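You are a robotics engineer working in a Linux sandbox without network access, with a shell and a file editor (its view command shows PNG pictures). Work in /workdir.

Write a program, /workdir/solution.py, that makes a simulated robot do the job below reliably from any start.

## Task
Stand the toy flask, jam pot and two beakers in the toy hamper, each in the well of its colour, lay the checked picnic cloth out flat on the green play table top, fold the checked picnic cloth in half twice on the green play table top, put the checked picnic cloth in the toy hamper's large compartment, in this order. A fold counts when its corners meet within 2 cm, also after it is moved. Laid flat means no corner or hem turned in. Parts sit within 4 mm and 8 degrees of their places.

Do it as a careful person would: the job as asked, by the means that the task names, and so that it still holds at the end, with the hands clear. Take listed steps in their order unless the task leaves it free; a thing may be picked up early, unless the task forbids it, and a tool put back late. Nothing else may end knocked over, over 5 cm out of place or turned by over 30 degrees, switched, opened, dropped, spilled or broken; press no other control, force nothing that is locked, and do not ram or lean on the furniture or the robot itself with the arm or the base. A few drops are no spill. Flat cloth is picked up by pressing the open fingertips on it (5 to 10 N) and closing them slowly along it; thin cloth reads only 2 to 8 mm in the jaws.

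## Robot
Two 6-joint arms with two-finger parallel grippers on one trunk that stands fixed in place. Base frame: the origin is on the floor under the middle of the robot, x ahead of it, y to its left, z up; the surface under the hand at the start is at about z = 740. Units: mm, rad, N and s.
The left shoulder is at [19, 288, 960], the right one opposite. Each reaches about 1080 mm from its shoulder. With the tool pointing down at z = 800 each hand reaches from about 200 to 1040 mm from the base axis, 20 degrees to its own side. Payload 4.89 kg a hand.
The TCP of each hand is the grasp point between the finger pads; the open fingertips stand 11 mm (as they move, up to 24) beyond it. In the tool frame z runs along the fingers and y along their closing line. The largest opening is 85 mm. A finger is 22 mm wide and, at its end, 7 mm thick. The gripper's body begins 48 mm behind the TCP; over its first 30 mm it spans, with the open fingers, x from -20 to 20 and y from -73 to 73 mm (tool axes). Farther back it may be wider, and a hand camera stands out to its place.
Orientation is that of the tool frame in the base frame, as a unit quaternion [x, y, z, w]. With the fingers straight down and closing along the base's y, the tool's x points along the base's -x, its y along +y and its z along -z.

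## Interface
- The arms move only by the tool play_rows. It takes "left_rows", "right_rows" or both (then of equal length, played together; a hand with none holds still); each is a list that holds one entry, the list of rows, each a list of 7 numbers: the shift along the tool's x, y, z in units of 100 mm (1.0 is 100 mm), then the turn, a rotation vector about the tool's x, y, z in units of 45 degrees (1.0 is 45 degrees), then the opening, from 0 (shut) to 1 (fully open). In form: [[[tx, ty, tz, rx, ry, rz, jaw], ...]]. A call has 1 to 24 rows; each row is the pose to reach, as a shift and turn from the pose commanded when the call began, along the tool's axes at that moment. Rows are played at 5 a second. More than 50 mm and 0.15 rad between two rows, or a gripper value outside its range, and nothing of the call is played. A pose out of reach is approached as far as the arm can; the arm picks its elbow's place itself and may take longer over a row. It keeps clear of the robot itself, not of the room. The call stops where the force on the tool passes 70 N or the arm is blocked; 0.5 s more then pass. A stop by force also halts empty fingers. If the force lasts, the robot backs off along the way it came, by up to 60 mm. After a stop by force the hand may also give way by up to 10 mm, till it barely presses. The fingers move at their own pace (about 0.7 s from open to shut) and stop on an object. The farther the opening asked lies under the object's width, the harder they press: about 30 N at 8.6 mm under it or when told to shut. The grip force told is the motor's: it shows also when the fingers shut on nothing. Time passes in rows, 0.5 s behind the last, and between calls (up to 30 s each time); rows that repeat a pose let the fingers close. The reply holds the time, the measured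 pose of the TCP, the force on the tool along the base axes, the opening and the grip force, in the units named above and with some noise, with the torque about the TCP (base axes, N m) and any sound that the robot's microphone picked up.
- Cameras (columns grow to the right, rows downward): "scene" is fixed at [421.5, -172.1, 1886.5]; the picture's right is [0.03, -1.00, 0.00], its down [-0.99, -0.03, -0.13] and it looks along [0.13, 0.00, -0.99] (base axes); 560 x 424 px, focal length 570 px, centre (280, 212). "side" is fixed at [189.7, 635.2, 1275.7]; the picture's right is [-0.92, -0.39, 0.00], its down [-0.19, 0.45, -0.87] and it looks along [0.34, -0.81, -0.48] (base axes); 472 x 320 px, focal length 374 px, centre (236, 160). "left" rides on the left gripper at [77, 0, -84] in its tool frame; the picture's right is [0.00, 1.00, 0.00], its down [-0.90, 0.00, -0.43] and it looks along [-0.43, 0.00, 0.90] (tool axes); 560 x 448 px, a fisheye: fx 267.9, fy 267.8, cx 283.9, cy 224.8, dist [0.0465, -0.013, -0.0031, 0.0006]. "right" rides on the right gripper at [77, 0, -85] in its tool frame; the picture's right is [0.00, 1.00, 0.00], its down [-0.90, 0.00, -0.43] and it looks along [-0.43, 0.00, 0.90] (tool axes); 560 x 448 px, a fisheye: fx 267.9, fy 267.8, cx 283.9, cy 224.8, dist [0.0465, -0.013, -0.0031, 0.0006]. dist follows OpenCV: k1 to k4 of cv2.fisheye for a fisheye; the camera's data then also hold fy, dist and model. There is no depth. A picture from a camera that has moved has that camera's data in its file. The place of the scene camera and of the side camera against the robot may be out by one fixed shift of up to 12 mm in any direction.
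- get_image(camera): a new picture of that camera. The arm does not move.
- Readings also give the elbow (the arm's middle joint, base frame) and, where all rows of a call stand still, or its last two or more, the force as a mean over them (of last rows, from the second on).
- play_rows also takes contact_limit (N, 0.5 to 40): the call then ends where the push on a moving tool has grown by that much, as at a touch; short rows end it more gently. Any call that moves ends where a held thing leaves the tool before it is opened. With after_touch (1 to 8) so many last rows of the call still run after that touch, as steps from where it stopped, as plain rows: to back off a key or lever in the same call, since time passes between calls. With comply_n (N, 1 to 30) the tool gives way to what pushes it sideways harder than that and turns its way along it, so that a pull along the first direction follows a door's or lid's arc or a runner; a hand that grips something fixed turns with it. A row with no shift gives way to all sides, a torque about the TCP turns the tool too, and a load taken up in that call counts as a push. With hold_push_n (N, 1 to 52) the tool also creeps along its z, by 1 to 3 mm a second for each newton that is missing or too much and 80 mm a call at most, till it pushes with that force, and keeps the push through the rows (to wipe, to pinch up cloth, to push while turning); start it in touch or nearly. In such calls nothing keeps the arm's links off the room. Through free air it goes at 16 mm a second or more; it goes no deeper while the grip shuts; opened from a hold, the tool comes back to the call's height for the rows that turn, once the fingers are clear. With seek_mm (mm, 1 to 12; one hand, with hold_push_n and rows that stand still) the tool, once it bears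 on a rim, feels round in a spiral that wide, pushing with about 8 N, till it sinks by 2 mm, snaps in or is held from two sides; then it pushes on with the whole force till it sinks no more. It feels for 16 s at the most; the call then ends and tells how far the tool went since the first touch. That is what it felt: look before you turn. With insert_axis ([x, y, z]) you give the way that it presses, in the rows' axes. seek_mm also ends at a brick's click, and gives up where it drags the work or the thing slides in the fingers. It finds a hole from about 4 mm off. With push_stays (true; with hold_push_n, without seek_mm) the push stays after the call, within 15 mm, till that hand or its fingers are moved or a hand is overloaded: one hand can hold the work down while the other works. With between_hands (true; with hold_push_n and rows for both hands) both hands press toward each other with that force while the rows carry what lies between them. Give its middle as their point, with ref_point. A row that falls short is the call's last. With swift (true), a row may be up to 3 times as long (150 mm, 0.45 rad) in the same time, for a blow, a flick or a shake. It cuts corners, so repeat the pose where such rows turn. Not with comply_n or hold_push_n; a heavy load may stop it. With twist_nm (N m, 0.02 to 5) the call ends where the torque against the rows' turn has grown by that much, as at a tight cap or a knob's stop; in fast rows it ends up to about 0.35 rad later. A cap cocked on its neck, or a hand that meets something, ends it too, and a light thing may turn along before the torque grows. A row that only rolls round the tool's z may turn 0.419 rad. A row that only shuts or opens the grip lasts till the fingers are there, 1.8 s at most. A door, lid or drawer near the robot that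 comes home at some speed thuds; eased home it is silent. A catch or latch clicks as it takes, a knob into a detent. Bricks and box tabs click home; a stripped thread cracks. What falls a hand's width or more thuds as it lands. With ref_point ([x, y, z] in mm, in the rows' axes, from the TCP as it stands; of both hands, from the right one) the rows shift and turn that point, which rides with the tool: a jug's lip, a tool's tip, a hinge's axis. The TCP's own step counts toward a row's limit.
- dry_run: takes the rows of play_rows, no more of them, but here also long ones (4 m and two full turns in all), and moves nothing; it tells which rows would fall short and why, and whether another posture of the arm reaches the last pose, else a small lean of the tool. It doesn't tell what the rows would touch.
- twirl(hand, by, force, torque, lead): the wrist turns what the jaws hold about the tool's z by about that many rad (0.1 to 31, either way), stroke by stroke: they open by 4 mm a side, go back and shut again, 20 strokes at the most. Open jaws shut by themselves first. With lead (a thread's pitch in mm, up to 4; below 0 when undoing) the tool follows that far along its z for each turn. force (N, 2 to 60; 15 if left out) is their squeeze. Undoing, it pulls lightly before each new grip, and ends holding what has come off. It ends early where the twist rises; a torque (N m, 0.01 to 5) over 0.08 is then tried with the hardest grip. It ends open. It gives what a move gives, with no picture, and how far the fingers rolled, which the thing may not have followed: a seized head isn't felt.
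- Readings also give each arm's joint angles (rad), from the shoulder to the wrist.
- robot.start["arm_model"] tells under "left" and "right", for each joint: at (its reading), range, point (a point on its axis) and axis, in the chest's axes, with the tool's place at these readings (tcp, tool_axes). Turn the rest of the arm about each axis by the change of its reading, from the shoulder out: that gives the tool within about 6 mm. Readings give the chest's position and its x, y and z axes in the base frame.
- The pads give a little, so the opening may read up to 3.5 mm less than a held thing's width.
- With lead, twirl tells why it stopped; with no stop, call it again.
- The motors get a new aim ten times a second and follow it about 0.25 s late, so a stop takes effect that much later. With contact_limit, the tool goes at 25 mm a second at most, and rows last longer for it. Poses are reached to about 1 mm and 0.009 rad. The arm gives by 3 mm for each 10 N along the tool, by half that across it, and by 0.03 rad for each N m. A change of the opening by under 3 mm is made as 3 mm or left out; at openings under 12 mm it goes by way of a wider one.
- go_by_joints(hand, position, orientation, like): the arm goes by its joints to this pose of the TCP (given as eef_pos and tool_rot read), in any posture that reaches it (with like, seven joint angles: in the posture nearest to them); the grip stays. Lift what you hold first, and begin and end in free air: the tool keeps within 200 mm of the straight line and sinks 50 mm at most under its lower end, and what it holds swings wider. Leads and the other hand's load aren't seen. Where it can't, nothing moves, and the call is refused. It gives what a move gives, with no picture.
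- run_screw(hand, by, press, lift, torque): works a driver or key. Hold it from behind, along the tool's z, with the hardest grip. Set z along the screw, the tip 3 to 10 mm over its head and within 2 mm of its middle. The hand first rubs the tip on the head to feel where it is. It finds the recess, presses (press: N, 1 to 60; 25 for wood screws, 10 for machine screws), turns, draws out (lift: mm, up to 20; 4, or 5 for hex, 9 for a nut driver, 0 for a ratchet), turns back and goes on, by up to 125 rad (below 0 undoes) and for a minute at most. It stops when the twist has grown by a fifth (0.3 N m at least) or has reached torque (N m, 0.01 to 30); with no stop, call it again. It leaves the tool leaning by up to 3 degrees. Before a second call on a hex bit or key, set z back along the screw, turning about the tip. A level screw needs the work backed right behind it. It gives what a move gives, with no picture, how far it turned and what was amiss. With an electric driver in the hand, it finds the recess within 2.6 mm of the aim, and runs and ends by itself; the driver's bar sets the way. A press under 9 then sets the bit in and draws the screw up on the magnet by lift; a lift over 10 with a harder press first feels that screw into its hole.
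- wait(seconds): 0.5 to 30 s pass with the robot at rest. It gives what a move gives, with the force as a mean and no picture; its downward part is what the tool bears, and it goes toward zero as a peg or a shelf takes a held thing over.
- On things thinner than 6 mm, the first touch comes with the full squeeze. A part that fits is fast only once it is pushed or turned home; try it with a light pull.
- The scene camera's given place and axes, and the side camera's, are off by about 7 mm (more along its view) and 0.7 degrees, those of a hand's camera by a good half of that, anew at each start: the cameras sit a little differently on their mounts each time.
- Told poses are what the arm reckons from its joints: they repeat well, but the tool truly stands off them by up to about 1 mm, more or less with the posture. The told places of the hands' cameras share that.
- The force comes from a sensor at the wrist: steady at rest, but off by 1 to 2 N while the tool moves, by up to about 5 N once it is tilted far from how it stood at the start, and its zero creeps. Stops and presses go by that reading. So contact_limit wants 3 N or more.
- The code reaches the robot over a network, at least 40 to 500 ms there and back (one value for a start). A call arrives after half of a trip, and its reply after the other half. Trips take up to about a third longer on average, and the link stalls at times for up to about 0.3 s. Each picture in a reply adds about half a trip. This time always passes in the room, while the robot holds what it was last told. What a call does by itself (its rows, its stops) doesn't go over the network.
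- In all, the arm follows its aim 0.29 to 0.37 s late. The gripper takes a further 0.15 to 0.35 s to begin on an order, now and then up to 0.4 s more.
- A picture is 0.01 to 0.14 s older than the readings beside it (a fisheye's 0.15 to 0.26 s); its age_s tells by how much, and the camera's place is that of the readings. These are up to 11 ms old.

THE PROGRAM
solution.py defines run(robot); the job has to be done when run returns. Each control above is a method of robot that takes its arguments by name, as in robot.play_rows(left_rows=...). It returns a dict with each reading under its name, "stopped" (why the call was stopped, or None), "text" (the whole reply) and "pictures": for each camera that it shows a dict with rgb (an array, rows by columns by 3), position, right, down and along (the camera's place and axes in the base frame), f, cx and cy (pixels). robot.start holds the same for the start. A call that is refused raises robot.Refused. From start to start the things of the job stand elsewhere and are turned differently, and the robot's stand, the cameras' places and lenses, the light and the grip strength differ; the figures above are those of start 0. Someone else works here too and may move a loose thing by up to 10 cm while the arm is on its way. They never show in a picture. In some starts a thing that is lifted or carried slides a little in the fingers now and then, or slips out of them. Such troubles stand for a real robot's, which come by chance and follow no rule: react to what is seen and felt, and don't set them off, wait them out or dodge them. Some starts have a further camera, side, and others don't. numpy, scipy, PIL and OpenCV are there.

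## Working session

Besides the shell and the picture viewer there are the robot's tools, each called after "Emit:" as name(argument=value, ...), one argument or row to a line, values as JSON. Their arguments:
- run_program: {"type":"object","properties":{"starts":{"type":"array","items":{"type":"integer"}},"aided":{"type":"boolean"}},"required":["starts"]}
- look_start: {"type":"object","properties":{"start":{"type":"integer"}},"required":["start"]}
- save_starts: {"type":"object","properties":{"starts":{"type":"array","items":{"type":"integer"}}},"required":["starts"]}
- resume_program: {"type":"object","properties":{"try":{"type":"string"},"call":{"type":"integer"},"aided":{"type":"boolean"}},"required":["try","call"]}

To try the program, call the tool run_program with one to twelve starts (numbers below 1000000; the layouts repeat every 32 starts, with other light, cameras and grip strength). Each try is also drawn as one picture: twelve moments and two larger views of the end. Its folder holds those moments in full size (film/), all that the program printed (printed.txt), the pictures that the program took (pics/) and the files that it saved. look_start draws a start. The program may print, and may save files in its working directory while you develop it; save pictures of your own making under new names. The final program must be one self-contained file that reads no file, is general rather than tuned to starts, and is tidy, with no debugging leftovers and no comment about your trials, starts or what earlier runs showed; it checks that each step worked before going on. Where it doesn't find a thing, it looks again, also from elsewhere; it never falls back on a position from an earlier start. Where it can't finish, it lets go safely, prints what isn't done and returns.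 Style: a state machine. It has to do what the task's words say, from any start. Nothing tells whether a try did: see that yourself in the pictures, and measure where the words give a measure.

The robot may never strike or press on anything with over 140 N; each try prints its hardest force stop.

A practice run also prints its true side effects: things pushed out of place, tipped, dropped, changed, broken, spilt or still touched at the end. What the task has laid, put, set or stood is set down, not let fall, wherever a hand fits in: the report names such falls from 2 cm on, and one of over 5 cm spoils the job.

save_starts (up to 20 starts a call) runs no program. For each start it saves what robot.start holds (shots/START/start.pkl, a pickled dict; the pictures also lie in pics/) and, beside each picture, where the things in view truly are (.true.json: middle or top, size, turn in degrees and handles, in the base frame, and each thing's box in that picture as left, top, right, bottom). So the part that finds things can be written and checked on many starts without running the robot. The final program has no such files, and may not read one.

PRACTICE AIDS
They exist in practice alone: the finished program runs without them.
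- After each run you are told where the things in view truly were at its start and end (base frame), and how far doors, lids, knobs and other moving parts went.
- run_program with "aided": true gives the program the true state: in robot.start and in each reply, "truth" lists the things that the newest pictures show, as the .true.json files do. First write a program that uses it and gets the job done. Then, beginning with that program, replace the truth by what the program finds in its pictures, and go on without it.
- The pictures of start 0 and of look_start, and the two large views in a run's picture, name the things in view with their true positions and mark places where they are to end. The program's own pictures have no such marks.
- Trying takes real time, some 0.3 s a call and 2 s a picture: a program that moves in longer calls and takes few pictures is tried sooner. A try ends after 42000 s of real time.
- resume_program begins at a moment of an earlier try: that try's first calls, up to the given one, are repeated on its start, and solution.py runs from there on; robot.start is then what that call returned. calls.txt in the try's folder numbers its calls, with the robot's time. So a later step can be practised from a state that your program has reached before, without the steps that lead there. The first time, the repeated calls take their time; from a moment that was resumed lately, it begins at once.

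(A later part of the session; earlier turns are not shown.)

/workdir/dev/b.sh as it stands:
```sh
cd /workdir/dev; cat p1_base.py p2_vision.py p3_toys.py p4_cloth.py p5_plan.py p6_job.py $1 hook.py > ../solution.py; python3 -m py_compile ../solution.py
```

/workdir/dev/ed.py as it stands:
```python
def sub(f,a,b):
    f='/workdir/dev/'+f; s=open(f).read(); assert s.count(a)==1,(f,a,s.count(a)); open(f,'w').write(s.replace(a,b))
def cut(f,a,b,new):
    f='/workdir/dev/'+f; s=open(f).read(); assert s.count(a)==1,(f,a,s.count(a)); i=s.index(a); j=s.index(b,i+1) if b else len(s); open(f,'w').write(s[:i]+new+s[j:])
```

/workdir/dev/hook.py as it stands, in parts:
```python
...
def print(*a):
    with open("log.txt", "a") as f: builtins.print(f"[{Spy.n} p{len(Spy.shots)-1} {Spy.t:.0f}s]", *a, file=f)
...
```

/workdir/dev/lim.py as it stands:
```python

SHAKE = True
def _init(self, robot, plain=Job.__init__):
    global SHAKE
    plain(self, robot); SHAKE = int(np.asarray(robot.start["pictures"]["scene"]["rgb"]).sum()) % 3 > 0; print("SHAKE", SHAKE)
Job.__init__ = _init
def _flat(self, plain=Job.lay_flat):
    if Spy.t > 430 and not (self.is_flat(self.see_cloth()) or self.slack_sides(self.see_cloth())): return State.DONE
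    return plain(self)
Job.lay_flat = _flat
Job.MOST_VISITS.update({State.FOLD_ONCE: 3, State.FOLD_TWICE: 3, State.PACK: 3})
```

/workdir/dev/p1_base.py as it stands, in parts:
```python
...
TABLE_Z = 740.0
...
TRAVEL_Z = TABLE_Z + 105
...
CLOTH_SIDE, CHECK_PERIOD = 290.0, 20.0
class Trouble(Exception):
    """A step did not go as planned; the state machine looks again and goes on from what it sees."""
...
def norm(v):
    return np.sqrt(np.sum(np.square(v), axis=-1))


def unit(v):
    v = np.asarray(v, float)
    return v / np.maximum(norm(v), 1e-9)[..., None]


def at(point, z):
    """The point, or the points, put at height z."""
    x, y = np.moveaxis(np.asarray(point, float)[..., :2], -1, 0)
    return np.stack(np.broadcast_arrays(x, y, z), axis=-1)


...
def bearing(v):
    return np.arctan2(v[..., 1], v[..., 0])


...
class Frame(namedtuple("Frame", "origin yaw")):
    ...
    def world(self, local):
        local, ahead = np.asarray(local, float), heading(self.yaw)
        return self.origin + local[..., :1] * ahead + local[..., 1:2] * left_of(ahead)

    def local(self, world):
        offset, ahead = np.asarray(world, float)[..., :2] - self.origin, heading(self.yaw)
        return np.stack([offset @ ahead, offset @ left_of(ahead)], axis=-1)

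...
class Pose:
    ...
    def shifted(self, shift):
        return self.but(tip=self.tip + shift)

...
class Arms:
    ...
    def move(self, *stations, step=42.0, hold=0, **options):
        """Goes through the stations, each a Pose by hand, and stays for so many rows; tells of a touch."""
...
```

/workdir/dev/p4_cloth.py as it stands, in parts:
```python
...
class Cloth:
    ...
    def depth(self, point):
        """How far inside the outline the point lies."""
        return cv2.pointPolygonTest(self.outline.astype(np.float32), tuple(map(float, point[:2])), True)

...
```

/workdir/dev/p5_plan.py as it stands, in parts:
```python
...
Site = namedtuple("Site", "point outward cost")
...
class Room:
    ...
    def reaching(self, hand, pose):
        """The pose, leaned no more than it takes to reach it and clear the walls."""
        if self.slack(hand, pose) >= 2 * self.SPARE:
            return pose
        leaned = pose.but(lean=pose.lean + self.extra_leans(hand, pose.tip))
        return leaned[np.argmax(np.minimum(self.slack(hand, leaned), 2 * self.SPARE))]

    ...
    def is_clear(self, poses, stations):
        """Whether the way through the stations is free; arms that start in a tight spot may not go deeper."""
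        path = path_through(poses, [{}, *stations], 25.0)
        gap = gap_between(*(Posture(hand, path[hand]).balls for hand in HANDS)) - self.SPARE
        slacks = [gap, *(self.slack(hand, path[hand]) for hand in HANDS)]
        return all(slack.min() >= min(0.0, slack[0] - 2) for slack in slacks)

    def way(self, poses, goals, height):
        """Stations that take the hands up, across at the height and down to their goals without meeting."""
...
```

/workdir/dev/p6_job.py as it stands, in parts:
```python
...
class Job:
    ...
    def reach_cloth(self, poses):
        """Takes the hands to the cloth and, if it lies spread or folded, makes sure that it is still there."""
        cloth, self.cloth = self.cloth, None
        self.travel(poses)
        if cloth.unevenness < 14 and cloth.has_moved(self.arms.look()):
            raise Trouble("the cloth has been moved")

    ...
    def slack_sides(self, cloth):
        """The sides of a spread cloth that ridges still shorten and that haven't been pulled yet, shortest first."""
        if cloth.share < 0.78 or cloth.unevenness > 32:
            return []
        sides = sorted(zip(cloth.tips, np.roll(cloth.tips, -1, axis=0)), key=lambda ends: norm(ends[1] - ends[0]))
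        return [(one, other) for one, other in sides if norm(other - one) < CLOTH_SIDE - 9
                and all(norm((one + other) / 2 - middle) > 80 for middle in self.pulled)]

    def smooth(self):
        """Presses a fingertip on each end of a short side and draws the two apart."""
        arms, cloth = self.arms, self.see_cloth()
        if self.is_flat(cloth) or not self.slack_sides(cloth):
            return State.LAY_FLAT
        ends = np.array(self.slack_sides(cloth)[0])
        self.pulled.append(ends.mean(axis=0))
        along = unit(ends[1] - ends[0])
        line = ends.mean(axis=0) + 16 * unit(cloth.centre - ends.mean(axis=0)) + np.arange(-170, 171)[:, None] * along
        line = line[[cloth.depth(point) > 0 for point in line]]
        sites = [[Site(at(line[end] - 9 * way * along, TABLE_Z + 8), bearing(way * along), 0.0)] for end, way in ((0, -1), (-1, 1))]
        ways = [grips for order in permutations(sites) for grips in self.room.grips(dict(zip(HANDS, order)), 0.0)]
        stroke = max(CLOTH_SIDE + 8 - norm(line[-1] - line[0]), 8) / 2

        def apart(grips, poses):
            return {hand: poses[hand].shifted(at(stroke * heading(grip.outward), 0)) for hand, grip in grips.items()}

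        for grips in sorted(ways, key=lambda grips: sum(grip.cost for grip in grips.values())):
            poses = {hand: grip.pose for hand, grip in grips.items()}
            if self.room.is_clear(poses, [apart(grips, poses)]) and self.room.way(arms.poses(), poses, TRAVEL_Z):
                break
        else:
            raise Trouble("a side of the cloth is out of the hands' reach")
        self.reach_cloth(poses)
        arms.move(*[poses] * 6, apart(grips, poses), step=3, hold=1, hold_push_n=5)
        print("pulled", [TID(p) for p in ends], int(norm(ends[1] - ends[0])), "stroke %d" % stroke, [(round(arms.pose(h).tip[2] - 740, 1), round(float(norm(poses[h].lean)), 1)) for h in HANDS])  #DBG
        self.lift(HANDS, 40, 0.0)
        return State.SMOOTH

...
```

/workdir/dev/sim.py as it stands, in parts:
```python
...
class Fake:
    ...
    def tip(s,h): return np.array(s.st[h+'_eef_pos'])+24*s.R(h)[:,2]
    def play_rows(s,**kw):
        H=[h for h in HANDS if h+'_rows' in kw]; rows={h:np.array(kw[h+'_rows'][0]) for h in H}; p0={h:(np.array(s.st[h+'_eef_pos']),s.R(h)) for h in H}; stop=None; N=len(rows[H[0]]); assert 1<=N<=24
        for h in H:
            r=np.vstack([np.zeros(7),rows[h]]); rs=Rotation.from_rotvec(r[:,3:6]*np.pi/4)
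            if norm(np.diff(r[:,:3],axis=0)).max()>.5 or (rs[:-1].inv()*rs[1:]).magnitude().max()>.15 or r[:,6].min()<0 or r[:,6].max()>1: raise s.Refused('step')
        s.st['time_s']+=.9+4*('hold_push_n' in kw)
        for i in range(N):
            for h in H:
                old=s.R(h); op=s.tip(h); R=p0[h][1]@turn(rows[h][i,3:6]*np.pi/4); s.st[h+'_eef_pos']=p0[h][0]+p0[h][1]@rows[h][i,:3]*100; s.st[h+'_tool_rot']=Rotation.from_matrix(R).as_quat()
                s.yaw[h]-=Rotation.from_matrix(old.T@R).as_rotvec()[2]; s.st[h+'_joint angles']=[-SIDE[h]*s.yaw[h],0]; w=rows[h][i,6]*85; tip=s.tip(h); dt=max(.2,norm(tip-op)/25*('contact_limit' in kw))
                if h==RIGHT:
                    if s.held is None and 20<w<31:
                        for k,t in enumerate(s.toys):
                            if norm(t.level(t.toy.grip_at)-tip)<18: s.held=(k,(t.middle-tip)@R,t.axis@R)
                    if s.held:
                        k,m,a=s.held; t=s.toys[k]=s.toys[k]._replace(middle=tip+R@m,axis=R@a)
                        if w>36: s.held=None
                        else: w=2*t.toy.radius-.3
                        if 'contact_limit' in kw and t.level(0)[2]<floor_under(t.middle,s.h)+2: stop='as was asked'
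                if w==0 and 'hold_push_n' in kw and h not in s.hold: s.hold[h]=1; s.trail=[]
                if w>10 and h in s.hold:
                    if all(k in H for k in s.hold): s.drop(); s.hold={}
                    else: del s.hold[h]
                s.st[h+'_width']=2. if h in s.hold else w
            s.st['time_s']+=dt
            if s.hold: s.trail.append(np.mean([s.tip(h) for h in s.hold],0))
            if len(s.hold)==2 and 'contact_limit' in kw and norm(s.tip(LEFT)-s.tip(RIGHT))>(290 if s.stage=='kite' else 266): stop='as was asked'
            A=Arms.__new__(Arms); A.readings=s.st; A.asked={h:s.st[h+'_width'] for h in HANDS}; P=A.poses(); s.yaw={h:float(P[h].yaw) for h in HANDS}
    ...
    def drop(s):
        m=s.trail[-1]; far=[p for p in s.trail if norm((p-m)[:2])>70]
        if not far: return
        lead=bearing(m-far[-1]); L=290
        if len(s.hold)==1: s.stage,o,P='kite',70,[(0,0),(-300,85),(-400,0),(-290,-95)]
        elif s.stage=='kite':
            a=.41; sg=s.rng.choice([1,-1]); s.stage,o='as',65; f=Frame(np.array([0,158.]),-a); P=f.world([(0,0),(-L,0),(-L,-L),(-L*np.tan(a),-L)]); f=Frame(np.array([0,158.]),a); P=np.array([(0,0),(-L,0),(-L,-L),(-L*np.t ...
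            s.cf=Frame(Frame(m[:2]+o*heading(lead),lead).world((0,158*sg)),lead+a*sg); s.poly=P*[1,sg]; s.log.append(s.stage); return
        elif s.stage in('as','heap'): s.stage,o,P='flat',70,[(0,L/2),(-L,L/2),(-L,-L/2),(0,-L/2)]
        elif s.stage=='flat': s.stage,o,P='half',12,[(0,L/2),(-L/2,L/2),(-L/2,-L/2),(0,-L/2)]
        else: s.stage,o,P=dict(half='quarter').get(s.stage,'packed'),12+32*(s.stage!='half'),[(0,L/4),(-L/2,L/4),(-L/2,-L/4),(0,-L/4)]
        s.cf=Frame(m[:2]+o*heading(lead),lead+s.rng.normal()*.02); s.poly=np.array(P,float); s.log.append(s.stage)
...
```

```bash
cd /workdir/dev; cat > _e.py <<'EOF'
from ed import *
f='sim.py'
sub(f,".max()>.5 or",".max()>(1.5 if kw.get('swift') else .5) or")
sub(f,"if w==0 and 'hold_push_n' in kw and h not in s.hold: s.hold[h]=1; s.trail=[]","""if w==0 and 'hold_push_n' in kw and h not in s.hold and s.st[h+'_width']>5: s.hold[h]=1; s.trail=[]
                if w==0 and 'hold_push_n' in kw and not s.hold and i and s.stage=='flat':
                    k=norm(s.cf.world(s.poly)-tip[:2]).argmin(); s.poly[k]+=.85*(s.cf.local(tip)-s.cf.local(op))""")
sub(f,"'flat',70,[(0,L/2),(-L,L/2),(-L,-L/2),(0,-L/2)]","'flat',70,[(-20,L/2),(-L,L/2),(-L,-L/2),(-25,-L/2)]")
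EOF
python3 _e.py; sed -n 1,7p sim.py | cut -c1-220; (timeout 550 python3 sim.py 0 15 5 4 > /tmp/a.txt 2>&1 &) ; mkdir -p /tmp/w; cd /tmp/w; sleep 1; cd /workdir/dev; sleep 200; cat /tmp/a.txt
```

```text
# crude offline world: perfect motion, flat rendering, canned cloth behaviour. python3 sim.py [-v] starts...
import os,json,sys,time
exec(open('/workdir/solution.py').read())
os.makedirs("/tmp/s%d"%os.getpid(),exist_ok=True); os.chdir("/tmp/s%d"%os.getpid())
COL=dict(blue=(40,90,200),purple=(130,80,190),yellow=(220,185,40),pink=(225,110,165))
class Fake:
    class Refused(Exception): pass
0 [600  83] kite as flat half quarter packed 372s cpu28 [ 1. 15.] costs 0.7@150 0.7@-180 0.9@90 0.3@-180 1.0@-180 0.0@180 []
15 [850  33] kite as flat half quarter kite as flat 503s cpu45 [1. 2.] costs 1.0@105 1.8@-180 2.6@90 3.5@-105 4.0@90 0.7@119 2.2@-180 2.6@90 ["[105 p68 228s] While trying to draw the cloth's sides taut: a side of the cloth is out of the hands' reach", "[186 p79 475s] While trying to draw the cloth's sides taut: a side of the cloth is out of the hands' reach"]
5 [750 -17] kite as flat half quarter kite as 467s cpu27 [1. 9.] costs 1.0@119 1.3@-180 1.6@75 1.4@-180 1.3@-180 0.7@119 1.3@-180 ["[107 p111 237s] While trying to draw the cloth's sides taut: a side of the cloth is out of the hands' reach"]
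4 [800  83] kite as flat half quarter kite as 474s cpu57 [ 1. 76.] costs 0.7@119 1.1@-180 4.2@0 0.9@-180 0.9@-180 0.6@119 1.2@-180 ["[114 p152 258s] While trying to draw the cloth's sides taut: a side of the cloth is out of the hands' reach"]
```

```bash
cd /workdir/dev; timeout 550 python3 sim.py -v 5 2>&1 | grep -v -e 'take \|hamper \|slid \|set \|in well' | cut -c1-170 | head -50
```

```text
[0 p-1 0s] SHAKE True
[6 p2 11s] cal 12 [0. 0. 0.] [ 0. -0. -0.] [750. -17.] 0.01 rms 0.02
[60 p25 84s] SEE  share 0.22 True [125. 159. 157. 117.] unev 14.3
[60 p25 84s] CHOSE [('?', 89, 1.0)] d 0 merit 0.7 cost 1.0 swing 2.5 lead 119 out [45] of [('?', 1.0), ('?', 0.0), ('?', 0.0), ('?', 0.0), ('?', 0.0), ('?', 0.0)]
[63 p25 97s] pinched [2.0] [('r', 2.0, 9.0, 0.0, 0.1)]
[72 p25 129s] opened [(6.0, 0.0)]
[75 p26 134s] SEE  share 0.44 True [377. 176. 377. 176.] unev 141.2
[75 p26 134s] CHOSE [('?', 33, 0.0), ('?', 125, 0.0)] d 308 merit 1.4 cost 1.3 swing -0.2 lead -180 out [2, -73] of [('?', 0.0), ('?', 0.0), ('?', 0.0), ('?', 0.0)]
[78 p26 148s] pinched [2.0, 2.0] [('r', 2.0, 9.0, 0.0, 0.2), ('l', 2.0, 9.0, 0.0, 0.2)]
[86 p26 170s] stretched True 291 336 [2.0, 2.0]
[92 p26 188s] opened [(6.0, 0.0), (6.0, 0.0)]
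[95 p27 194s] SEE  share 0.79 True [293. 291. 293. 291.] unev 113.7
[95 p27 194s] CHOSE [('?', 91, 1.0), ('?', 89, 1.0)] d 290 merit 2.6 cost 1.6 swing 0.9 lead 75 out [0, 0] of [('?', 0.0), ('?', 1.0), ('?', 1.0), ('?', 0.4)]
[98 p27 208s] pinched [2.0, 2.0] [('r', 2.0, 9.0, 0.0, 0.1), ('l', 2.0, 10.1, 0.1, 0.1)]
[104 p27 230s] opened [(6.0, 0.0), (7.1, 0.0)]
[107 p28 237s] SEE  share 0.94 True [292. 267. 291. 271.] unev 2.2
[107 p28 237s] While trying to draw the cloth's sides taut: a side of the cloth is out of the hands' reach
[110 p29 242s] SEE  share 0.94 True [291. 267. 292. 271.] unev 1.8
[112 p30 247s] moved? 0 0
[113 p30 255s] pulled ['?', '?'] 268 stroke 13 [(8.0, 0.0), (8.0, 0.0)]
[116 p31 261s] SEE  share 0.97 True [291. 266. 292. 292.] unev 2.2
[116 p31 261s] CHOSE [('?', 88, 1.0), ('?', 86, 1.0)] d 293 merit 2.7 cost 1.4 swing 0.3 lead -180 out [0, 0] of [('?', 1.0), ('?', 1.0), ('?', 1.0), ('?', 1.0)]
[118 p32 266s] moved? 0 0
[120 p32 275s] pinched [2.0, 2.0] [('r', 2.0, 9.0, 0.0, 0.0), ('l', 2.0, 9.0, 0.0, 0.0)]
[126 p32 295s] opened [(6.0, 0.0), (6.0, 0.0)]
[129 p33 302s] SEE  share 0.52 True [291. 148. 291. 148.] unev 2.8
[129 p33 302s] CHOSE [('?', 89, 1.0), ('?', 91, 1.0)] d 292 merit 2.7 cost 1.3 swing -0.0 lead -180 out [1, -1] of [('?', 1.0), ('?', 1.0), ('?', 1.0), ('?', 1.0)]
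[131 p34 307s] moved? 0 0
[133 p34 316s] pinched [2.0, 2.0] [('r', 2.0, 9.0, 0.0, 0.0), ('l', 2.0, 9.0, 0.0, 0.0)]
[143 p34 350s] opened [(6.0, 0.0), (6.0, 0.0)]
[146 p35 357s] SEE  share 0.26 True [147. 146. 148. 146.] unev 2.2
[146 p35 357s] CHOSE [('?', 90, 1.0)] d 0 merit 0.7 cost 0.7 swing -0.3 lead 119 out [-44] of [('?', 1.0), ('?', 1.0), ('?', 1.0), ('?', 1.0)]
[148 p36 360s] moved? 0 0
[150 p36 369s] pinched [2.0] [('r', 2.0, 9.0, 0.0, 0.1)]
[159 p36 400s] opened [(6.0, 0.0)]
[162 p37 404s] SEE  share 0.44 True [366. 176. 366. 176.] unev 135.0
[162 p37 404s] CHOSE [('?', 34, 0.0), ('?', 124, 0.0)] d 300 merit 1.4 cost 1.3 swing -0.2 lead -180 out [3, -73] of [('?', 0.0), ('?', 0.0), ('?', 0.0), ('?', 0.0)]
[165 p37 418s] pinched [2.0, 2.0] [('r', 2.0, 9.0, 0.0, 0.2), ('l', 2.0, 9.0, 0.0, 0.2)]
[173 p37 441s] stretched True 291 336 [2.0, 2.0]
[179 p37 458s] opened [(6.0, 0.0), (6.0, 0.0)]
[182 p38 465s] SEE  share 0.79 True [289. 294. 289. 294.] unev 112.5
[183 p38 468s] real 26

5 [750 -17] kite as flat half quarter kite as 467s cpu26 [1. 9.] costs 1.0@119 1.3@-180 1.6@75 1.4@-180 1.3@-180 0.7@119 1.3@-180 ["[107 p28 237s] While trying to draw th
```

```bash
cd /workdir/dev; cat > _e.py <<'EOF'
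from ed import *
f='p6_job.py'
cut(f,"        ends = np.array(self.slack_sides(cloth)[0])","        print(\"pulled\"",'''        ends = np.array(self.slack_sides(cloth)[0])
        middle, along = ends.mean(axis=0), unit(ends[1] - ends[0])
        self.pulled.append(middle)
        line = middle + 16 * unit(cloth.centre - middle) + np.arange(-170, 171)[:, None] * along
        line = line[[cloth.depth(point) > 0 for point in line]]
        stroke = at(max(CLOTH_SIDE + 8 - len(line), 8) / 2 * along, 0)
        sites = [[Site(at(spot, TABLE_Z + 8), bearing(along) + skew, 0.2 * abs(skew)) for skew in (0, -0.8, 0.8, 1.57)]
                 for spot in line[[9, -10]]]
        ways = [grips for order in permutations(sites) for grips in self.room.grips(dict(zip(HANDS, order)), 0.0)]
        for grips in sorted(ways, key=lambda grips: sum(grip.cost for grip in grips.values())):
            poses = {hand: grip.pose for hand, grip in grips.items()}
            apart = {hand: self.room.reaching(hand, pose.shifted(stroke * np.sign((pose.tip[:2] - middle) @ along)))
                     for hand, pose in poses.items()}
            if self.room.is_clear(poses, [apart]) and self.room.way(arms.poses(), poses, TRAVEL_Z):
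                break
        else:
            raise Trouble("a side of the cloth is out of the hands' reach")
        self.reach_cloth(poses)
        arms.move(*[poses] * 6, apart, step=3, hold=1, hold_push_n=5)
''')
EOF
python3 _e.py; sh b.sh lim.py; (timeout 400 python3 sim.py 5 15 > /tmp/a.txt 2>&1 &) ; timeout 400 python3 sim.py 4 12; sleep 5; cat /tmp/a.txt
```

```text
CRASH
4 [800  83] kite as flat 250s cpu26 [ 1. 26.] costs 0.7@119 1.1@-180 4.2@0 ['TypeError: %d format: a real number is required, not numpy.ndarray']
CRASH
12 [700 -17] kite as flat 252s cpu14 [ 1. 11.] costs 0.7@119 1.1@-180 1.5@75 ["[107 p58 234s] While trying to draw the cloth's sides taut: a side of the cloth is out of the hands' reach", 'TypeError: %d format: a real number is required, not numpy.ndarray']
CRASH
5 [750 -17] kite as flat 254s cpu14 [1. 9.] costs 1.0@119 1.3@-180 1.6@75 ["[107 p28 237s] While trying to draw the cloth's sides taut: a side of the cloth is out of the hands' reach", 'TypeError: %d format: a real number is required, not numpy.ndarray']
CRASH
15 [850  33] kite as flat 247s cpu21 [ 1. 10.] costs 1.0@105 1.8@-180 2.6@90 ["[105 p59 228s] While trying to draw the cloth's sides taut: a side of the cloth is out of the hands' reach", 'TypeError: %d format: a real number is required, not numpy.ndarray']
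```

```bash
cd /workdir/dev; sed -i 's/"stroke %d" % stroke/"stroke %d" % norm(stroke)/' p6_job.py; python3 - <<'EOF'
from ed import *
sub('p6_job.py','''        else:
            raise Trouble("a side of the cloth is out''','''        else:
            print("unreached", ends.round().tolist(), len(ways), self.room.table)  #DBG
            raise Trouble("a side of the cloth is out''')
EOF
sh b.sh lim.py; (timeout 400 python3 sim.py -v 5 15 > /tmp/a.txt 2>&1 &) ; timeout 400 python3 sim.py -v 12 | grep -e unreached -e cpu | cut -c1-200; sleep 45; grep -e unreached -e cpu /tmp/a.txt | cut -c1-200
```

```text
[107 p28 234s] unreached [[850.0, -505.0], [917.0, -250.0]] 0 Frame(origin=array([ 775., -285.]), yaw=0.0)
12 [700 -17] kite as flat half quarter kite as 463s cpu27 [ 1. 11.] costs 0.7@119 1.1@-180 1.5@75 1.0@-180 0.8@-180 0.7@119 1.1@-180 ["[107 p28 234s] While trying to draw the cloth's sides taut: a sid
[107 p28 237s] unreached [[898.0, -506.0], [966.0, -249.0]] 0 Frame(origin=array([ 825., -285.]), yaw=0.0)
5 [750 -17] kite as flat half quarter kite as 467s cpu28 [1. 9.] costs 1.0@119 1.3@-180 1.6@75 1.4@-180 1.3@-180 0.7@119 1.3@-180 ["[107 p28 237s] While trying to draw the cloth's sides taut: a side o
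```

Emit:
run_program(
  starts=[0,1,2,3,4,5,8,9,12,15,20,30],
  aided=true,
)

```text
start 0: the program ran to its end; ended at 307 s after 128 calls; force stops 0; side effects: none; picture: runs/017_start0/film.png
truly, at the start (base frame, mm): toy flask middle [512.0, -102.0, 781.0], turned -81.0 degrees; toy beaker middle [659.0, -127.0, 765.0], turned -69.0 degrees; toy beaker middle [632.0, -62.0, 765.0], turned 62.0 degrees; toy jam pot middle [704.0, -64.0, 764.0], turned 19.0 degrees; checked picnic cloth middle [604.0, -351.0, 759.0], its own corners [[525.0, -363.0, 743.0], [530.0, -272.0, 741.0], [571.0, -286.0, 742.0], [663.0, -477.0, 743.0]], 23% lying open; green play table top top [675.0, -185.0, 740.0], turned 90.0 degrees; toy hamper's large compartment top [631.0, 83.0, 744.0], turned 90.0 degrees; toy hamper middle [600.0, 83.0, 755.0], turned -90.0 degrees
truly, at the end (base frame, mm): toy flask middle [503.0, 154.0, 785.0], turned -83.0 degrees; toy beaker middle [503.0, 106.0, 769.0], turned -74.0 degrees; toy beaker middle [503.0, 59.0, 769.0], turned 63.0 degrees; toy jam pot middle [504.0, 11.0, 768.0], turned 0.0 degrees; checked picnic cloth middle [594.0, -208.0, 741.0], its own corners [[438.0, -349.0, 741.0], [459.0, -58.0, 741.0], [747.0, -69.0, 742.0], [733.0, -359.0, 742.0]], 98% lying open; green play table top top [675.0, -185.0, 740.0], turned 90.0 degrees; toy hamper's large compartment top [632.0, 83.0, 744.0], turned 90.0 degrees; small yellow t-shirt middle [527.0, 570.0, 762.0], its own corners (two of the hem, then the upper outer ends) [[476.0, 547.0, 743.0], [531.0, 576.0, 742.0], [559.0, 508.0, 741.0], [483.0, 685.0, 741.0]], the middle of its top edge [572.0, 605.0, 742.0], 22% lying open; toy hamper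 middle [600.0, 83.0, 755.0], turned -90.0 degrees

start 1: the program ran to its end; ended at 482 s after 173 calls; force stops 0; side effects: none; picture: runs/017_start1/film.png
truly, at the start (base frame, mm): toy flask middle [726.0, -188.0, 781.0], turned -13.0 degrees; toy beaker middle [792.0, -191.0, 765.0], turned -81.0 degrees; toy beaker middle [918.0, -211.0, 765.0], turned 153.0 degrees; toy jam pot middle [839.0, -129.0, 764.0], turned 139.0 degrees; checked picnic cloth middle [797.0, -394.0, 759.0], its own corners [[714.0, -389.0, 741.0], [720.0, -306.0, 741.0], [773.0, -361.0, 777.0], [864.0, -497.0, 741.0]], 26% lying open; green play table top top [825.0, -235.0, 740.0], turned 90.0 degrees; toy hamper's large compartment top [781.0, 33.0, 744.0], turned 90.0 degrees; toy hamper middle [750.0, 33.0, 755.0], turned -90.0 degrees
truly, at the end (base frame, mm): toy flask middle [653.0, 105.0, 785.0], turned -46.0 degrees; toy beaker middle [653.0, 57.0, 769.0], turned -77.0 degrees; toy beaker middle [652.0, 10.0, 769.0], turned 149.0 degrees; toy jam pot middle [653.0, -38.0, 768.0], turned 139.0 degrees; checked picnic cloth middle [760.0, -270.0, 742.0], its own corners [[913.0, -131.0, 741.0], [885.0, -408.0, 741.0], [633.0, -410.0, 741.0], [621.0, -122.0, 741.0]], 95% lying open; green play table top top [825.0, -235.0, 740.0], turned 90.0 degrees; toy hamper's large compartment top [781.0, 33.0, 744.0], turned 90.0 degrees; small yellow t-shirt middle [676.0, 520.0, 762.0], its own corners (two of the hem, then the upper outer ends) [[626.0, 497.0, 743.0], [681.0, 526.0, 742.0], [709.0, 458.0, 741.0], [633.0, 635.0, 741.0]], the middle of its top edge [722.0, 555.0, 742.0], 22% lying open

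start 2: the program ran to its end; ended at 447 s after 168 calls; force stops 0; side effects: none; picture: runs/017_start2/film.png
truly, at the start (base frame, mm): toy flask middle [683.0, -126.0, 781.0], turned 132.0 degrees; toy beaker middle [592.0, -89.0, 765.0], turned 163.0 degrees; toy beaker middle [381.0, -66.0, 765.0], turned 7.0 degrees; toy jam pot middle [479.0, -95.0, 764.0], turned 16.0 degrees; checked picnic cloth middle [496.0, -244.0, 761.0], its own corners [[431.0, -256.0, 741.0], [406.0, -186.0, 741.0], [459.0, -204.0, 774.0], [534.0, -340.0, 741.0]], 20% lying open; green play table top top [575.0, -185.0, 740.0], turned 90.0 degrees; toy hamper's large compartment top [531.0, 83.0, 744.0], turned 90.0 degrees; toy hamper middle [500.0, 83.0, 755.0], turned -90.0 degrees
truly, at the end (base frame, mm): toy flask middle [403.0, 156.0, 785.0], turned 128.0 degrees; toy beaker middle [403.0, 107.0, 769.0], turned 164.0 degrees; toy beaker middle [403.0, 59.0, 769.0], turned 7.0 degrees; toy jam pot middle [404.0, 11.0, 768.0], turned 11.0 degrees; checked picnic cloth middle [592.0, -188.0, 742.0], its own corners [[758.0, -70.0, 741.0], [710.0, -353.0, 746.0], [422.0, -301.0, 745.0], [468.0, -45.0, 741.0]], 94% lying open; green play table top top [575.0, -185.0, 740.0], turned 90.0 degrees; toy hamper's large compartment top [532.0, 83.0, 744.0], turned 90.0 degrees; small yellow t-shirt middle [426.0, 570.0, 762.0], its own corners (two of the hem, then the upper outer ends) [[376.0, 547.0, 743.0], [431.0, 576.0, 742.0], [459.0, 508.0, 741.0], [383.0, 685.0, 741.0]], the middle of its top edge [472.0, 605.0, 742.0], 22% lying open; toy hamper middle [500.0, 83.0, 755.0], turned -90.0 degrees

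start 3: the program ran to its end; ended at 503 s after 219 calls; force stops 0; side effects: none; picture: runs/017_start3/film.png
truly, at the start (base frame, mm): toy flask middle [626.0, -174.0, 781.0], turned 164.0 degrees; toy beaker middle [710.0, -153.0, 765.0], turned -79.0 degrees; toy beaker middle [575.0, -113.0, 765.0], turned -176.0 degrees; toy jam pot middle [821.0, -181.0, 764.0], turned 168.0 degrees; checked picnic cloth middle [565.0, -357.0, 761.0], its own corners [[498.0, -358.0, 741.0], [512.0, -273.0, 741.0], [529.0, -314.0, 751.0], [642.0, -467.0, 759.0]], 22% lying open; green play table top top [725.0, -235.0, 740.0], turned 90.0 degrees; toy hamper's large compartment top [681.0, 33.0, 744.0], turned 90.0 degrees; toy hamper middle [650.0, 33.0, 755.0], turned -90.0 degrees
truly, at the end (base frame, mm): toy flask middle [553.0, 105.0, 785.0], turned 162.0 degrees; toy beaker middle [553.0, 57.0, 769.0], turned -81.0 degrees; toy beaker middle [553.0, 9.0, 769.0], turned -174.0 degrees; toy jam pot middle [554.0, -38.0, 768.0], turned 172.0 degrees; checked picnic cloth middle [652.0, -285.0, 743.0], its own corners [[788.0, -143.0, 741.0], [505.0, -148.0, 750.0], [511.0, -417.0, 741.0], [796.0, -428.0, 748.0]], 90% lying open; green play table top top [725.0, -235.0, 740.0], turned 90.0 degrees; toy hamper's large compartment top [682.0, 33.0, 744.0], turned 90.0 degrees; small yellow t-shirt middle [576.0, 520.0, 762.0], its own corners (two of the hem, then the upper outer ends) [[526.0, 497.0, 743.0], [581.0, 526.0, 742.0], [609.0, 458.0, 741.0], [533.0, 635.0, 741.0]], the middle of its top edge [622.0, 555.0, 742.0], 22% lying open

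start 4: the program ran to its end; ended at 453 s after 202 calls; force stops 0; side effects: none; picture: runs/017_start4/film.png
truly, at the start (base frame, mm): toy flask middle [645.0, -123.0, 781.0], turned 75.0 degrees; toy beaker middle [862.0, -76.0, 765.0], turned -175.0 degrees; toy beaker middle [986.0, -96.0, 765.0], turned 81.0 degrees; toy jam pot middle [737.0, -74.0, 764.0], turned 153.0 degrees; checked picnic cloth middle [786.0, -278.0, 763.0], its own corners [[710.0, -275.0, 741.0], [727.0, -185.0, 741.0], [747.0, -226.0, 749.0], [875.0, -387.0, 748.0]], 23% lying open; green play table top top [875.0, -185.0, 740.0], turned 90.0 degrees; toy hamper's large compartment top [831.0, 83.0, 744.0], turned 90.0 degrees; toy hamper middle [800.0, 83.0, 755.0], turned -90.0 degrees
truly, at the end (base frame, mm): toy flask middle [703.0, 156.0, 785.0], turned 66.0 degrees; toy beaker middle [702.0, 107.0, 769.0], turned -177.0 degrees; toy beaker middle [706.0, 43.0, 785.0], turned 144.0 degrees; toy jam pot middle [703.0, 11.0, 768.0], turned 157.0 degrees; checked picnic cloth middle [785.0, -206.0, 742.0], its own corners [[923.0, -357.0, 745.0], [931.0, -67.0, 742.0], [645.0, -81.0, 741.0], [692.0, -340.0, 741.0]], 89% lying open; green play table top top [875.0, -185.0, 740.0], turned 90.0 degrees; toy hamper's large compartment top [832.0, 83.0, 744.0], turned 90.0 degrees; small yellow t-shirt middle [727.0, 570.0, 762.0], its own corners (two of the hem, then the upper outer ends) [[676.0, 547.0, 743.0], [731.0, 576.0, 742.0], [759.0, 508.0, 741.0], [683.0, 685.0, 741.0]], the middle of its top edge [772.0, 605.0, 742.0], 22% lying open

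start 5: the program ran to its end; ended at 522 s after 200 calls; force stops 0; side effects: none; picture: runs/017_start5/film.png
truly, at the start (base frame, mm): toy flask middle [610.0, -220.0, 781.0], turned 97.0 degrees; toy beaker middle [679.0, -183.0, 765.0], turned -143.0 degrees; toy beaker middle [774.0, -210.0, 765.0], turned -156.0 degrees; toy jam pot middle [841.0, -168.0, 764.0], turned -29.0 degrees; checked picnic cloth middle [818.0, -364.0, 762.0], its own corners [[751.0, -401.0, 741.0], [728.0, -313.0, 741.0], [784.0, -341.0, 744.0], [866.0, -443.0, 741.0]], 21% lying open; green play table top top [825.0, -285.0, 740.0], turned 90.0 degrees; toy hamper's large compartment top [782.0, -17.0, 744.0], turned 90.0 degrees; toy hamper middle [750.0, -17.0, 755.0], turned -90.0 degrees
truly, at the end (base frame, mm): toy flask middle [653.0, 56.0, 785.0], turned 99.0 degrees; toy beaker middle [653.0, 7.0, 769.0], turned -143.0 degrees; toy beaker middle [653.0, -41.0, 769.0], turned -146.0 degrees; toy jam pot middle [653.0, -89.0, 768.0], turned -25.0 degrees; checked picnic cloth middle [668.0, -227.0, 745.0], its own corners [[749.0, -269.0, 756.0], [749.0, -282.0, 746.0], [722.0, -298.0, 743.0], [732.0, -298.0, 744.0]], 26% lying open; green play table top top [825.0, -285.0, 740.0], turned 90.0 degrees; toy hamper's large compartment top [782.0, -17.0, 744.0], turned 90.0 degrees; small yellow t-shirt middle [677.0, 470.0, 762.0], its own corners (two of the hem, then the upper outer ends) [[626.0, 447.0, 743.0], [681.0, 476.0, 742.0], [709.0, 408.0, 741.0], [633.0, 585.0, 741.0]], the middle of its top edge [722.0, 505.0, 742.0], 22% lying open

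start 8: the program ran to its end; ended at 529 s after 212 calls; force stops 0; side effects: none; picture: runs/017_start8/film.png
truly, at the start (base frame, mm): toy flask middle [542.0, -133.0, 781.0], turned 133.0 degrees; toy beaker middle [696.0, -130.0, 765.0], turned -95.0 degrees; toy beaker middle [792.0, -92.0, 765.0], turned -42.0 degrees; toy jam pot middle [466.0, -136.0, 764.0], turned -172.0 degrees; checked picnic cloth middle [669.0, -260.0, 764.0], its own corners [[584.0, -264.0, 741.0], [601.0, -171.0, 741.0], [624.0, -217.0, 782.0], [763.0, -369.0, 743.0]], 22% lying open; green play table top top [675.0, -185.0, 740.0], turned 90.0 degrees; toy hamper's large compartment top [631.0, 83.0, 744.0], turned 90.0 degrees; toy hamper middle [600.0, 83.0, 755.0], turned -90.0 degrees
truly, at the end (base frame, mm): toy flask middle [503.0, 155.0, 785.0], turned 136.0 degrees; toy beaker middle [503.0, 107.0, 769.0], turned -98.0 degrees; toy beaker middle [503.0, 59.0, 769.0], turned -45.0 degrees; toy jam pot middle [503.0, 11.0, 768.0], turned -174.0 degrees; checked picnic cloth middle [604.0, -120.0, 749.0], its own corners [[702.0, -150.0, 745.0], [676.0, -185.0, 741.0], [631.0, -204.0, 741.0], [681.0, -160.0, 746.0]], 28% lying open; green play table top top [675.0, -185.0, 740.0], turned 90.0 degrees; toy hamper's large compartment top [631.0, 83.0, 744.0], turned 90.0 degrees; small yellow t-shirt middle [526.0, 570.0, 762.0], its own corners (two of the hem, then the upper outer ends) [[476.0, 547.0, 743.0], [531.0, 576.0, 742.0], [559.0, 508.0, 741.0], [483.0, 685.0, 741.0]], the middle of its top edge [572.0, 605.0, 742.0], 22% lying open; toy hamper middle [600.0, 83.0, 755.0], turned -90.0 degrees

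start 9: the program ran to its end; ended at 314 s after 135 calls; force stops 0; side effects: none; picture: runs/017_start9/film.png
truly, at the start (base frame, mm): toy flask middle [670.0, -88.0, 781.0], turned -102.0 degrees; toy beaker middle [586.0, -127.0, 765.0], turned -43.0 degrees; toy beaker middle [732.0, -94.0, 765.0], turned -129.0 degrees; toy jam pot middle [867.0, -138.0, 764.0], turned 53.0 degrees; checked picnic cloth middle [725.0, -345.0, 762.0], its own corners [[641.0, -361.0, 741.0], [627.0, -273.0, 741.0], [698.0, -295.0, 741.0], [808.0, -406.0, 741.0]], 25% lying open; green play table top top [775.0, -185.0, 740.0], turned 90.0 degrees; toy hamper's large compartment top [731.0, 83.0, 744.0], turned 90.0 degrees; toy hamper middle [700.0, 83.0, 755.0], turned -90.0 degrees
truly, at the end (base frame, mm): toy flask middle [603.0, 154.0, 785.0], turned -144.0 degrees; toy beaker middle [603.0, 107.0, 769.0], turned -39.0 degrees; toy beaker middle [603.0, 59.0, 769.0], turned -134.0 degrees; toy jam pot middle [603.0, 12.0, 768.0], turned 56.0 degrees; checked picnic cloth middle [705.0, -247.0, 742.0], its own corners [[855.0, -383.0, 741.0], [563.0, -401.0, 741.0], [560.0, -103.0, 742.0], [838.0, -98.0, 745.0]], 96% lying open; green play table top top [775.0, -185.0, 740.0], turned 90.0 degrees; toy hamper's large compartment top [732.0, 83.0, 744.0], turned 90.0 degrees; small yellow t-shirt middle [627.0, 570.0, 762.0], its own corners (two of the hem, then the upper outer ends) [[576.0, 547.0, 743.0], [631.0, 576.0, 742.0], [659.0, 508.0, 741.0], [583.0, 685.0, 741.0]], the middle of its top edge [672.0, 605.0, 742.0], 22% lying open

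start 12: the program ran to its end; ended at 434 s after 177 calls; force stops 0; side effects: none; picture: runs/017_start12/film.png
truly, at the start (base frame, mm): toy flask middle [558.0, -242.0, 781.0], turned 27.0 degrees; toy beaker middle [898.0, -214.0, 765.0], turned 152.0 degrees; toy beaker middle [836.0, -203.0, 765.0], turned -69.0 degrees; toy jam pot middle [698.0, -206.0, 764.0], turned -159.0 degrees; checked picnic cloth middle [706.0, -433.0, 760.0], its own corners [[630.0, -442.0, 741.0], [640.0, -353.0, 741.0], [670.0, -359.0, 742.0], [726.0, -537.0, 741.0]], 23% lying open; green play table top top [775.0, -285.0, 740.0], turned 90.0 degrees; toy hamper's large compartment top [732.0, -17.0, 744.0], turned 90.0 degrees; toy hamper middle [700.0, -17.0, 755.0], turned -90.0 degrees
truly, at the end (base frame, mm): toy flask middle [603.0, 56.0, 785.0], turned 28.0 degrees; toy beaker middle [603.0, 7.0, 769.0], turned 114.0 degrees; toy beaker middle [603.0, -40.0, 769.0], turned -63.0 degrees; toy jam pot middle [604.0, -89.0, 768.0], turned -156.0 degrees; checked picnic cloth middle [704.0, -306.0, 743.0], its own corners [[550.0, -424.0, 741.0], [565.0, -172.0, 741.0], [859.0, -165.0, 741.0], [833.0, -459.0, 742.0]], 89% lying open; green play table top top [775.0, -285.0, 740.0], turned 90.0 degrees; toy hamper's large compartment top [732.0, -17.0, 744.0], turned 90.0 degrees; small yellow t-shirt middle [627.0, 470.0, 762.0], its own corners (two of the hem, then the upper outer ends) [[576.0, 447.0, 743.0], [631.0, 476.0, 742.0], [659.0, 408.0, 741.0], [583.0, 585.0, 741.0]], the middle of its top edge [672.0, 505.0, 742.0], 22% lying open

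start 15: the program ran to its end; ended at 476 s after 192 calls; force stops 0; side effects: none; picture: runs/017_start15/film.png
truly, at the start (base frame, mm): toy flask middle [779.0, -178.0, 781.0], turned 133.0 degrees; toy beaker middle [973.0, -121.0, 765.0], turned 107.0 degrees; toy beaker middle [943.0, -181.0, 765.0], turned -150.0 degrees; toy jam pot middle [870.0, -194.0, 764.0], turned -39.0 degrees; checked picnic cloth middle [833.0, -321.0, 759.0], its own corners [[747.0, -332.0, 741.0], [777.0, -232.0, 741.0], [808.0, -249.0, 763.0], [948.0, -388.0, 743.0]], 30% lying open; green play table top top [925.0, -235.0, 740.0], turned 90.0 degrees; toy hamper's large compartment top [881.0, 33.0, 744.0], turned 90.0 degrees; toy hamper middle [850.0, 33.0, 755.0], turned -90.0 degrees
truly, at the end (base frame, mm): toy flask middle [753.0, 104.0, 785.0], turned 136.0 degrees; toy beaker middle [753.0, 57.0, 769.0], turned 156.0 degrees; toy beaker middle [753.0, 9.0, 769.0], turned -98.0 degrees; toy jam pot middle [752.0, -38.0, 768.0], turned -34.0 degrees; checked picnic cloth middle [770.0, -274.0, 750.0], its own corners [[781.0, -412.0, 741.0], [794.0, -415.0, 742.0], [673.0, -225.0, 740.0], [752.0, -216.0, 741.0]], 34% lying open; green play table top top [925.0, -235.0, 740.0], turned 90.0 degrees; toy hamper's large compartment top [881.0, 33.0, 744.0], turned 90.0 degrees; small yellow t-shirt middle [776.0, 520.0, 762.0], its own corners (two of the hem, then the upper outer ends) [[726.0, 497.0, 743.0], [781.0, 526.0, 742.0], [809.0, 458.0, 741.0], [733.0, 635.0, 741.0]], the middle of its top edge [822.0, 555.0, 742.0], 22% lying open

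start 20: the program ran to its end; ended at 466 s after 179 calls; force stops 0; side effects: none; picture: runs/017_start20/film.png
truly, at the start (base frame, mm): toy flask middle [853.0, -128.0, 781.0], turned -115.0 degrees; toy beaker middle [651.0, -120.0, 765.0], turned -17.0 degrees; toy beaker middle [762.0, -111.0, 765.0], turned -35.0 degrees; toy jam pot middle [933.0, -57.0, 764.0], turned -91.0 degrees; checked picnic cloth middle [688.0, -284.0, 764.0], its own corners [[614.0, -299.0, 741.0], [612.0, -212.0, 741.0], [645.0, -242.0, 747.0], [797.0, -363.0, 746.0]], 19% lying open; green play table top top [825.0, -185.0, 740.0], turned 90.0 degrees; toy hamper's large compartment top [781.0, 83.0, 744.0], turned 90.0 degrees; toy hamper middle [750.0, 83.0, 755.0], turned -90.0 degrees
truly, at the end (base frame, mm): toy flask middle [654.0, 153.0, 785.0], turned -115.0 degrees; toy beaker middle [653.0, 105.0, 769.0], turned -23.0 degrees; toy beaker middle [654.0, 57.0, 769.0], turned -38.0 degrees; toy jam pot middle [654.0, 9.0, 768.0], turned -35.0 degrees; checked picnic cloth middle [679.0, -210.0, 747.0], its own corners [[739.0, -359.0, 741.0], [697.0, -182.0, 741.0], [698.0, -101.0, 741.0], [758.0, -333.0, 743.0]], 44% lying open; green play table top top [825.0, -185.0, 740.0], turned 90.0 degrees; toy hamper's large compartment top [782.0, 82.0, 744.0], turned 90.0 degrees; small yellow t-shirt middle [677.0, 570.0, 762.0], its own corners (two of the hem, then the upper outer ends) [[626.0, 547.0, 743.0], [681.0, 576.0, 742.0], [709.0, 508.0, 741.0], [633.0, 685.0, 741.0]], the middle of its top edge [722.0, 605.0, 742.0], 22% lying open

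start 30: the program ran to its end; ended at 360 s after 155 calls; force stops 0; side effects: none; picture: runs/017_start30/film.png
truly, at the start (base frame, mm): toy flask middle [469.0, -226.0, 781.0], turned -65.0 degrees; toy beaker middle [624.0, -231.0, 765.0], turned 148.0 degrees; toy beaker middle [553.0, -190.0, 765.0], turned 81.0 degrees; toy jam pot middle [724.0, -240.0, 764.0], turned -108.0 degrees; checked picnic cloth middle [539.0, -430.0, 761.0], its own corners [[464.0, -455.0, 741.0], [431.0, -377.0, 741.0], [480.0, -404.0, 782.0], [643.0, -490.0, 742.0]], 22% lying open; green play table top top [675.0, -285.0, 740.0], turned 90.0 degrees; toy hamper's large compartment top [632.0, -17.0, 744.0], turned 90.0 degrees; toy hamper middle [600.0, -17.0, 755.0], turned -90.0 degrees
truly, at the end (base frame, mm): toy flask middle [503.0, 55.0, 785.0], turned -70.0 degrees; toy beaker middle [503.0, 7.0, 769.0], turned 150.0 degrees; toy beaker middle [503.0, -41.0, 769.0], turned 70.0 degrees; toy jam pot middle [502.0, -89.0, 768.0], turned -115.0 degrees; checked picnic cloth middle [648.0, -11.0, 756.0], its own corners [[727.0, -50.0, 744.0], [715.0, -66.0, 759.0], [716.0, -65.0, 759.0], [723.0, -57.0, 757.0]], 21% lying open; green play table top top [675.0, -285.0, 740.0], turned 90.0 degrees; toy hamper's large compartment top [632.0, -17.0, 744.0], turned 90.0 degrees; small yellow t-shirt middle [527.0, 470.0, 762.0], its own corners (two of the hem, then the upper outer ends) [[476.0, 447.0, 743.0], [531.0, 476.0, 742.0], [559.0, 408.0, 741.0], [483.0, 585.0, 741.0]], the middle of its top edge [572.0, 505.0, 742.0], 22% lying open
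```

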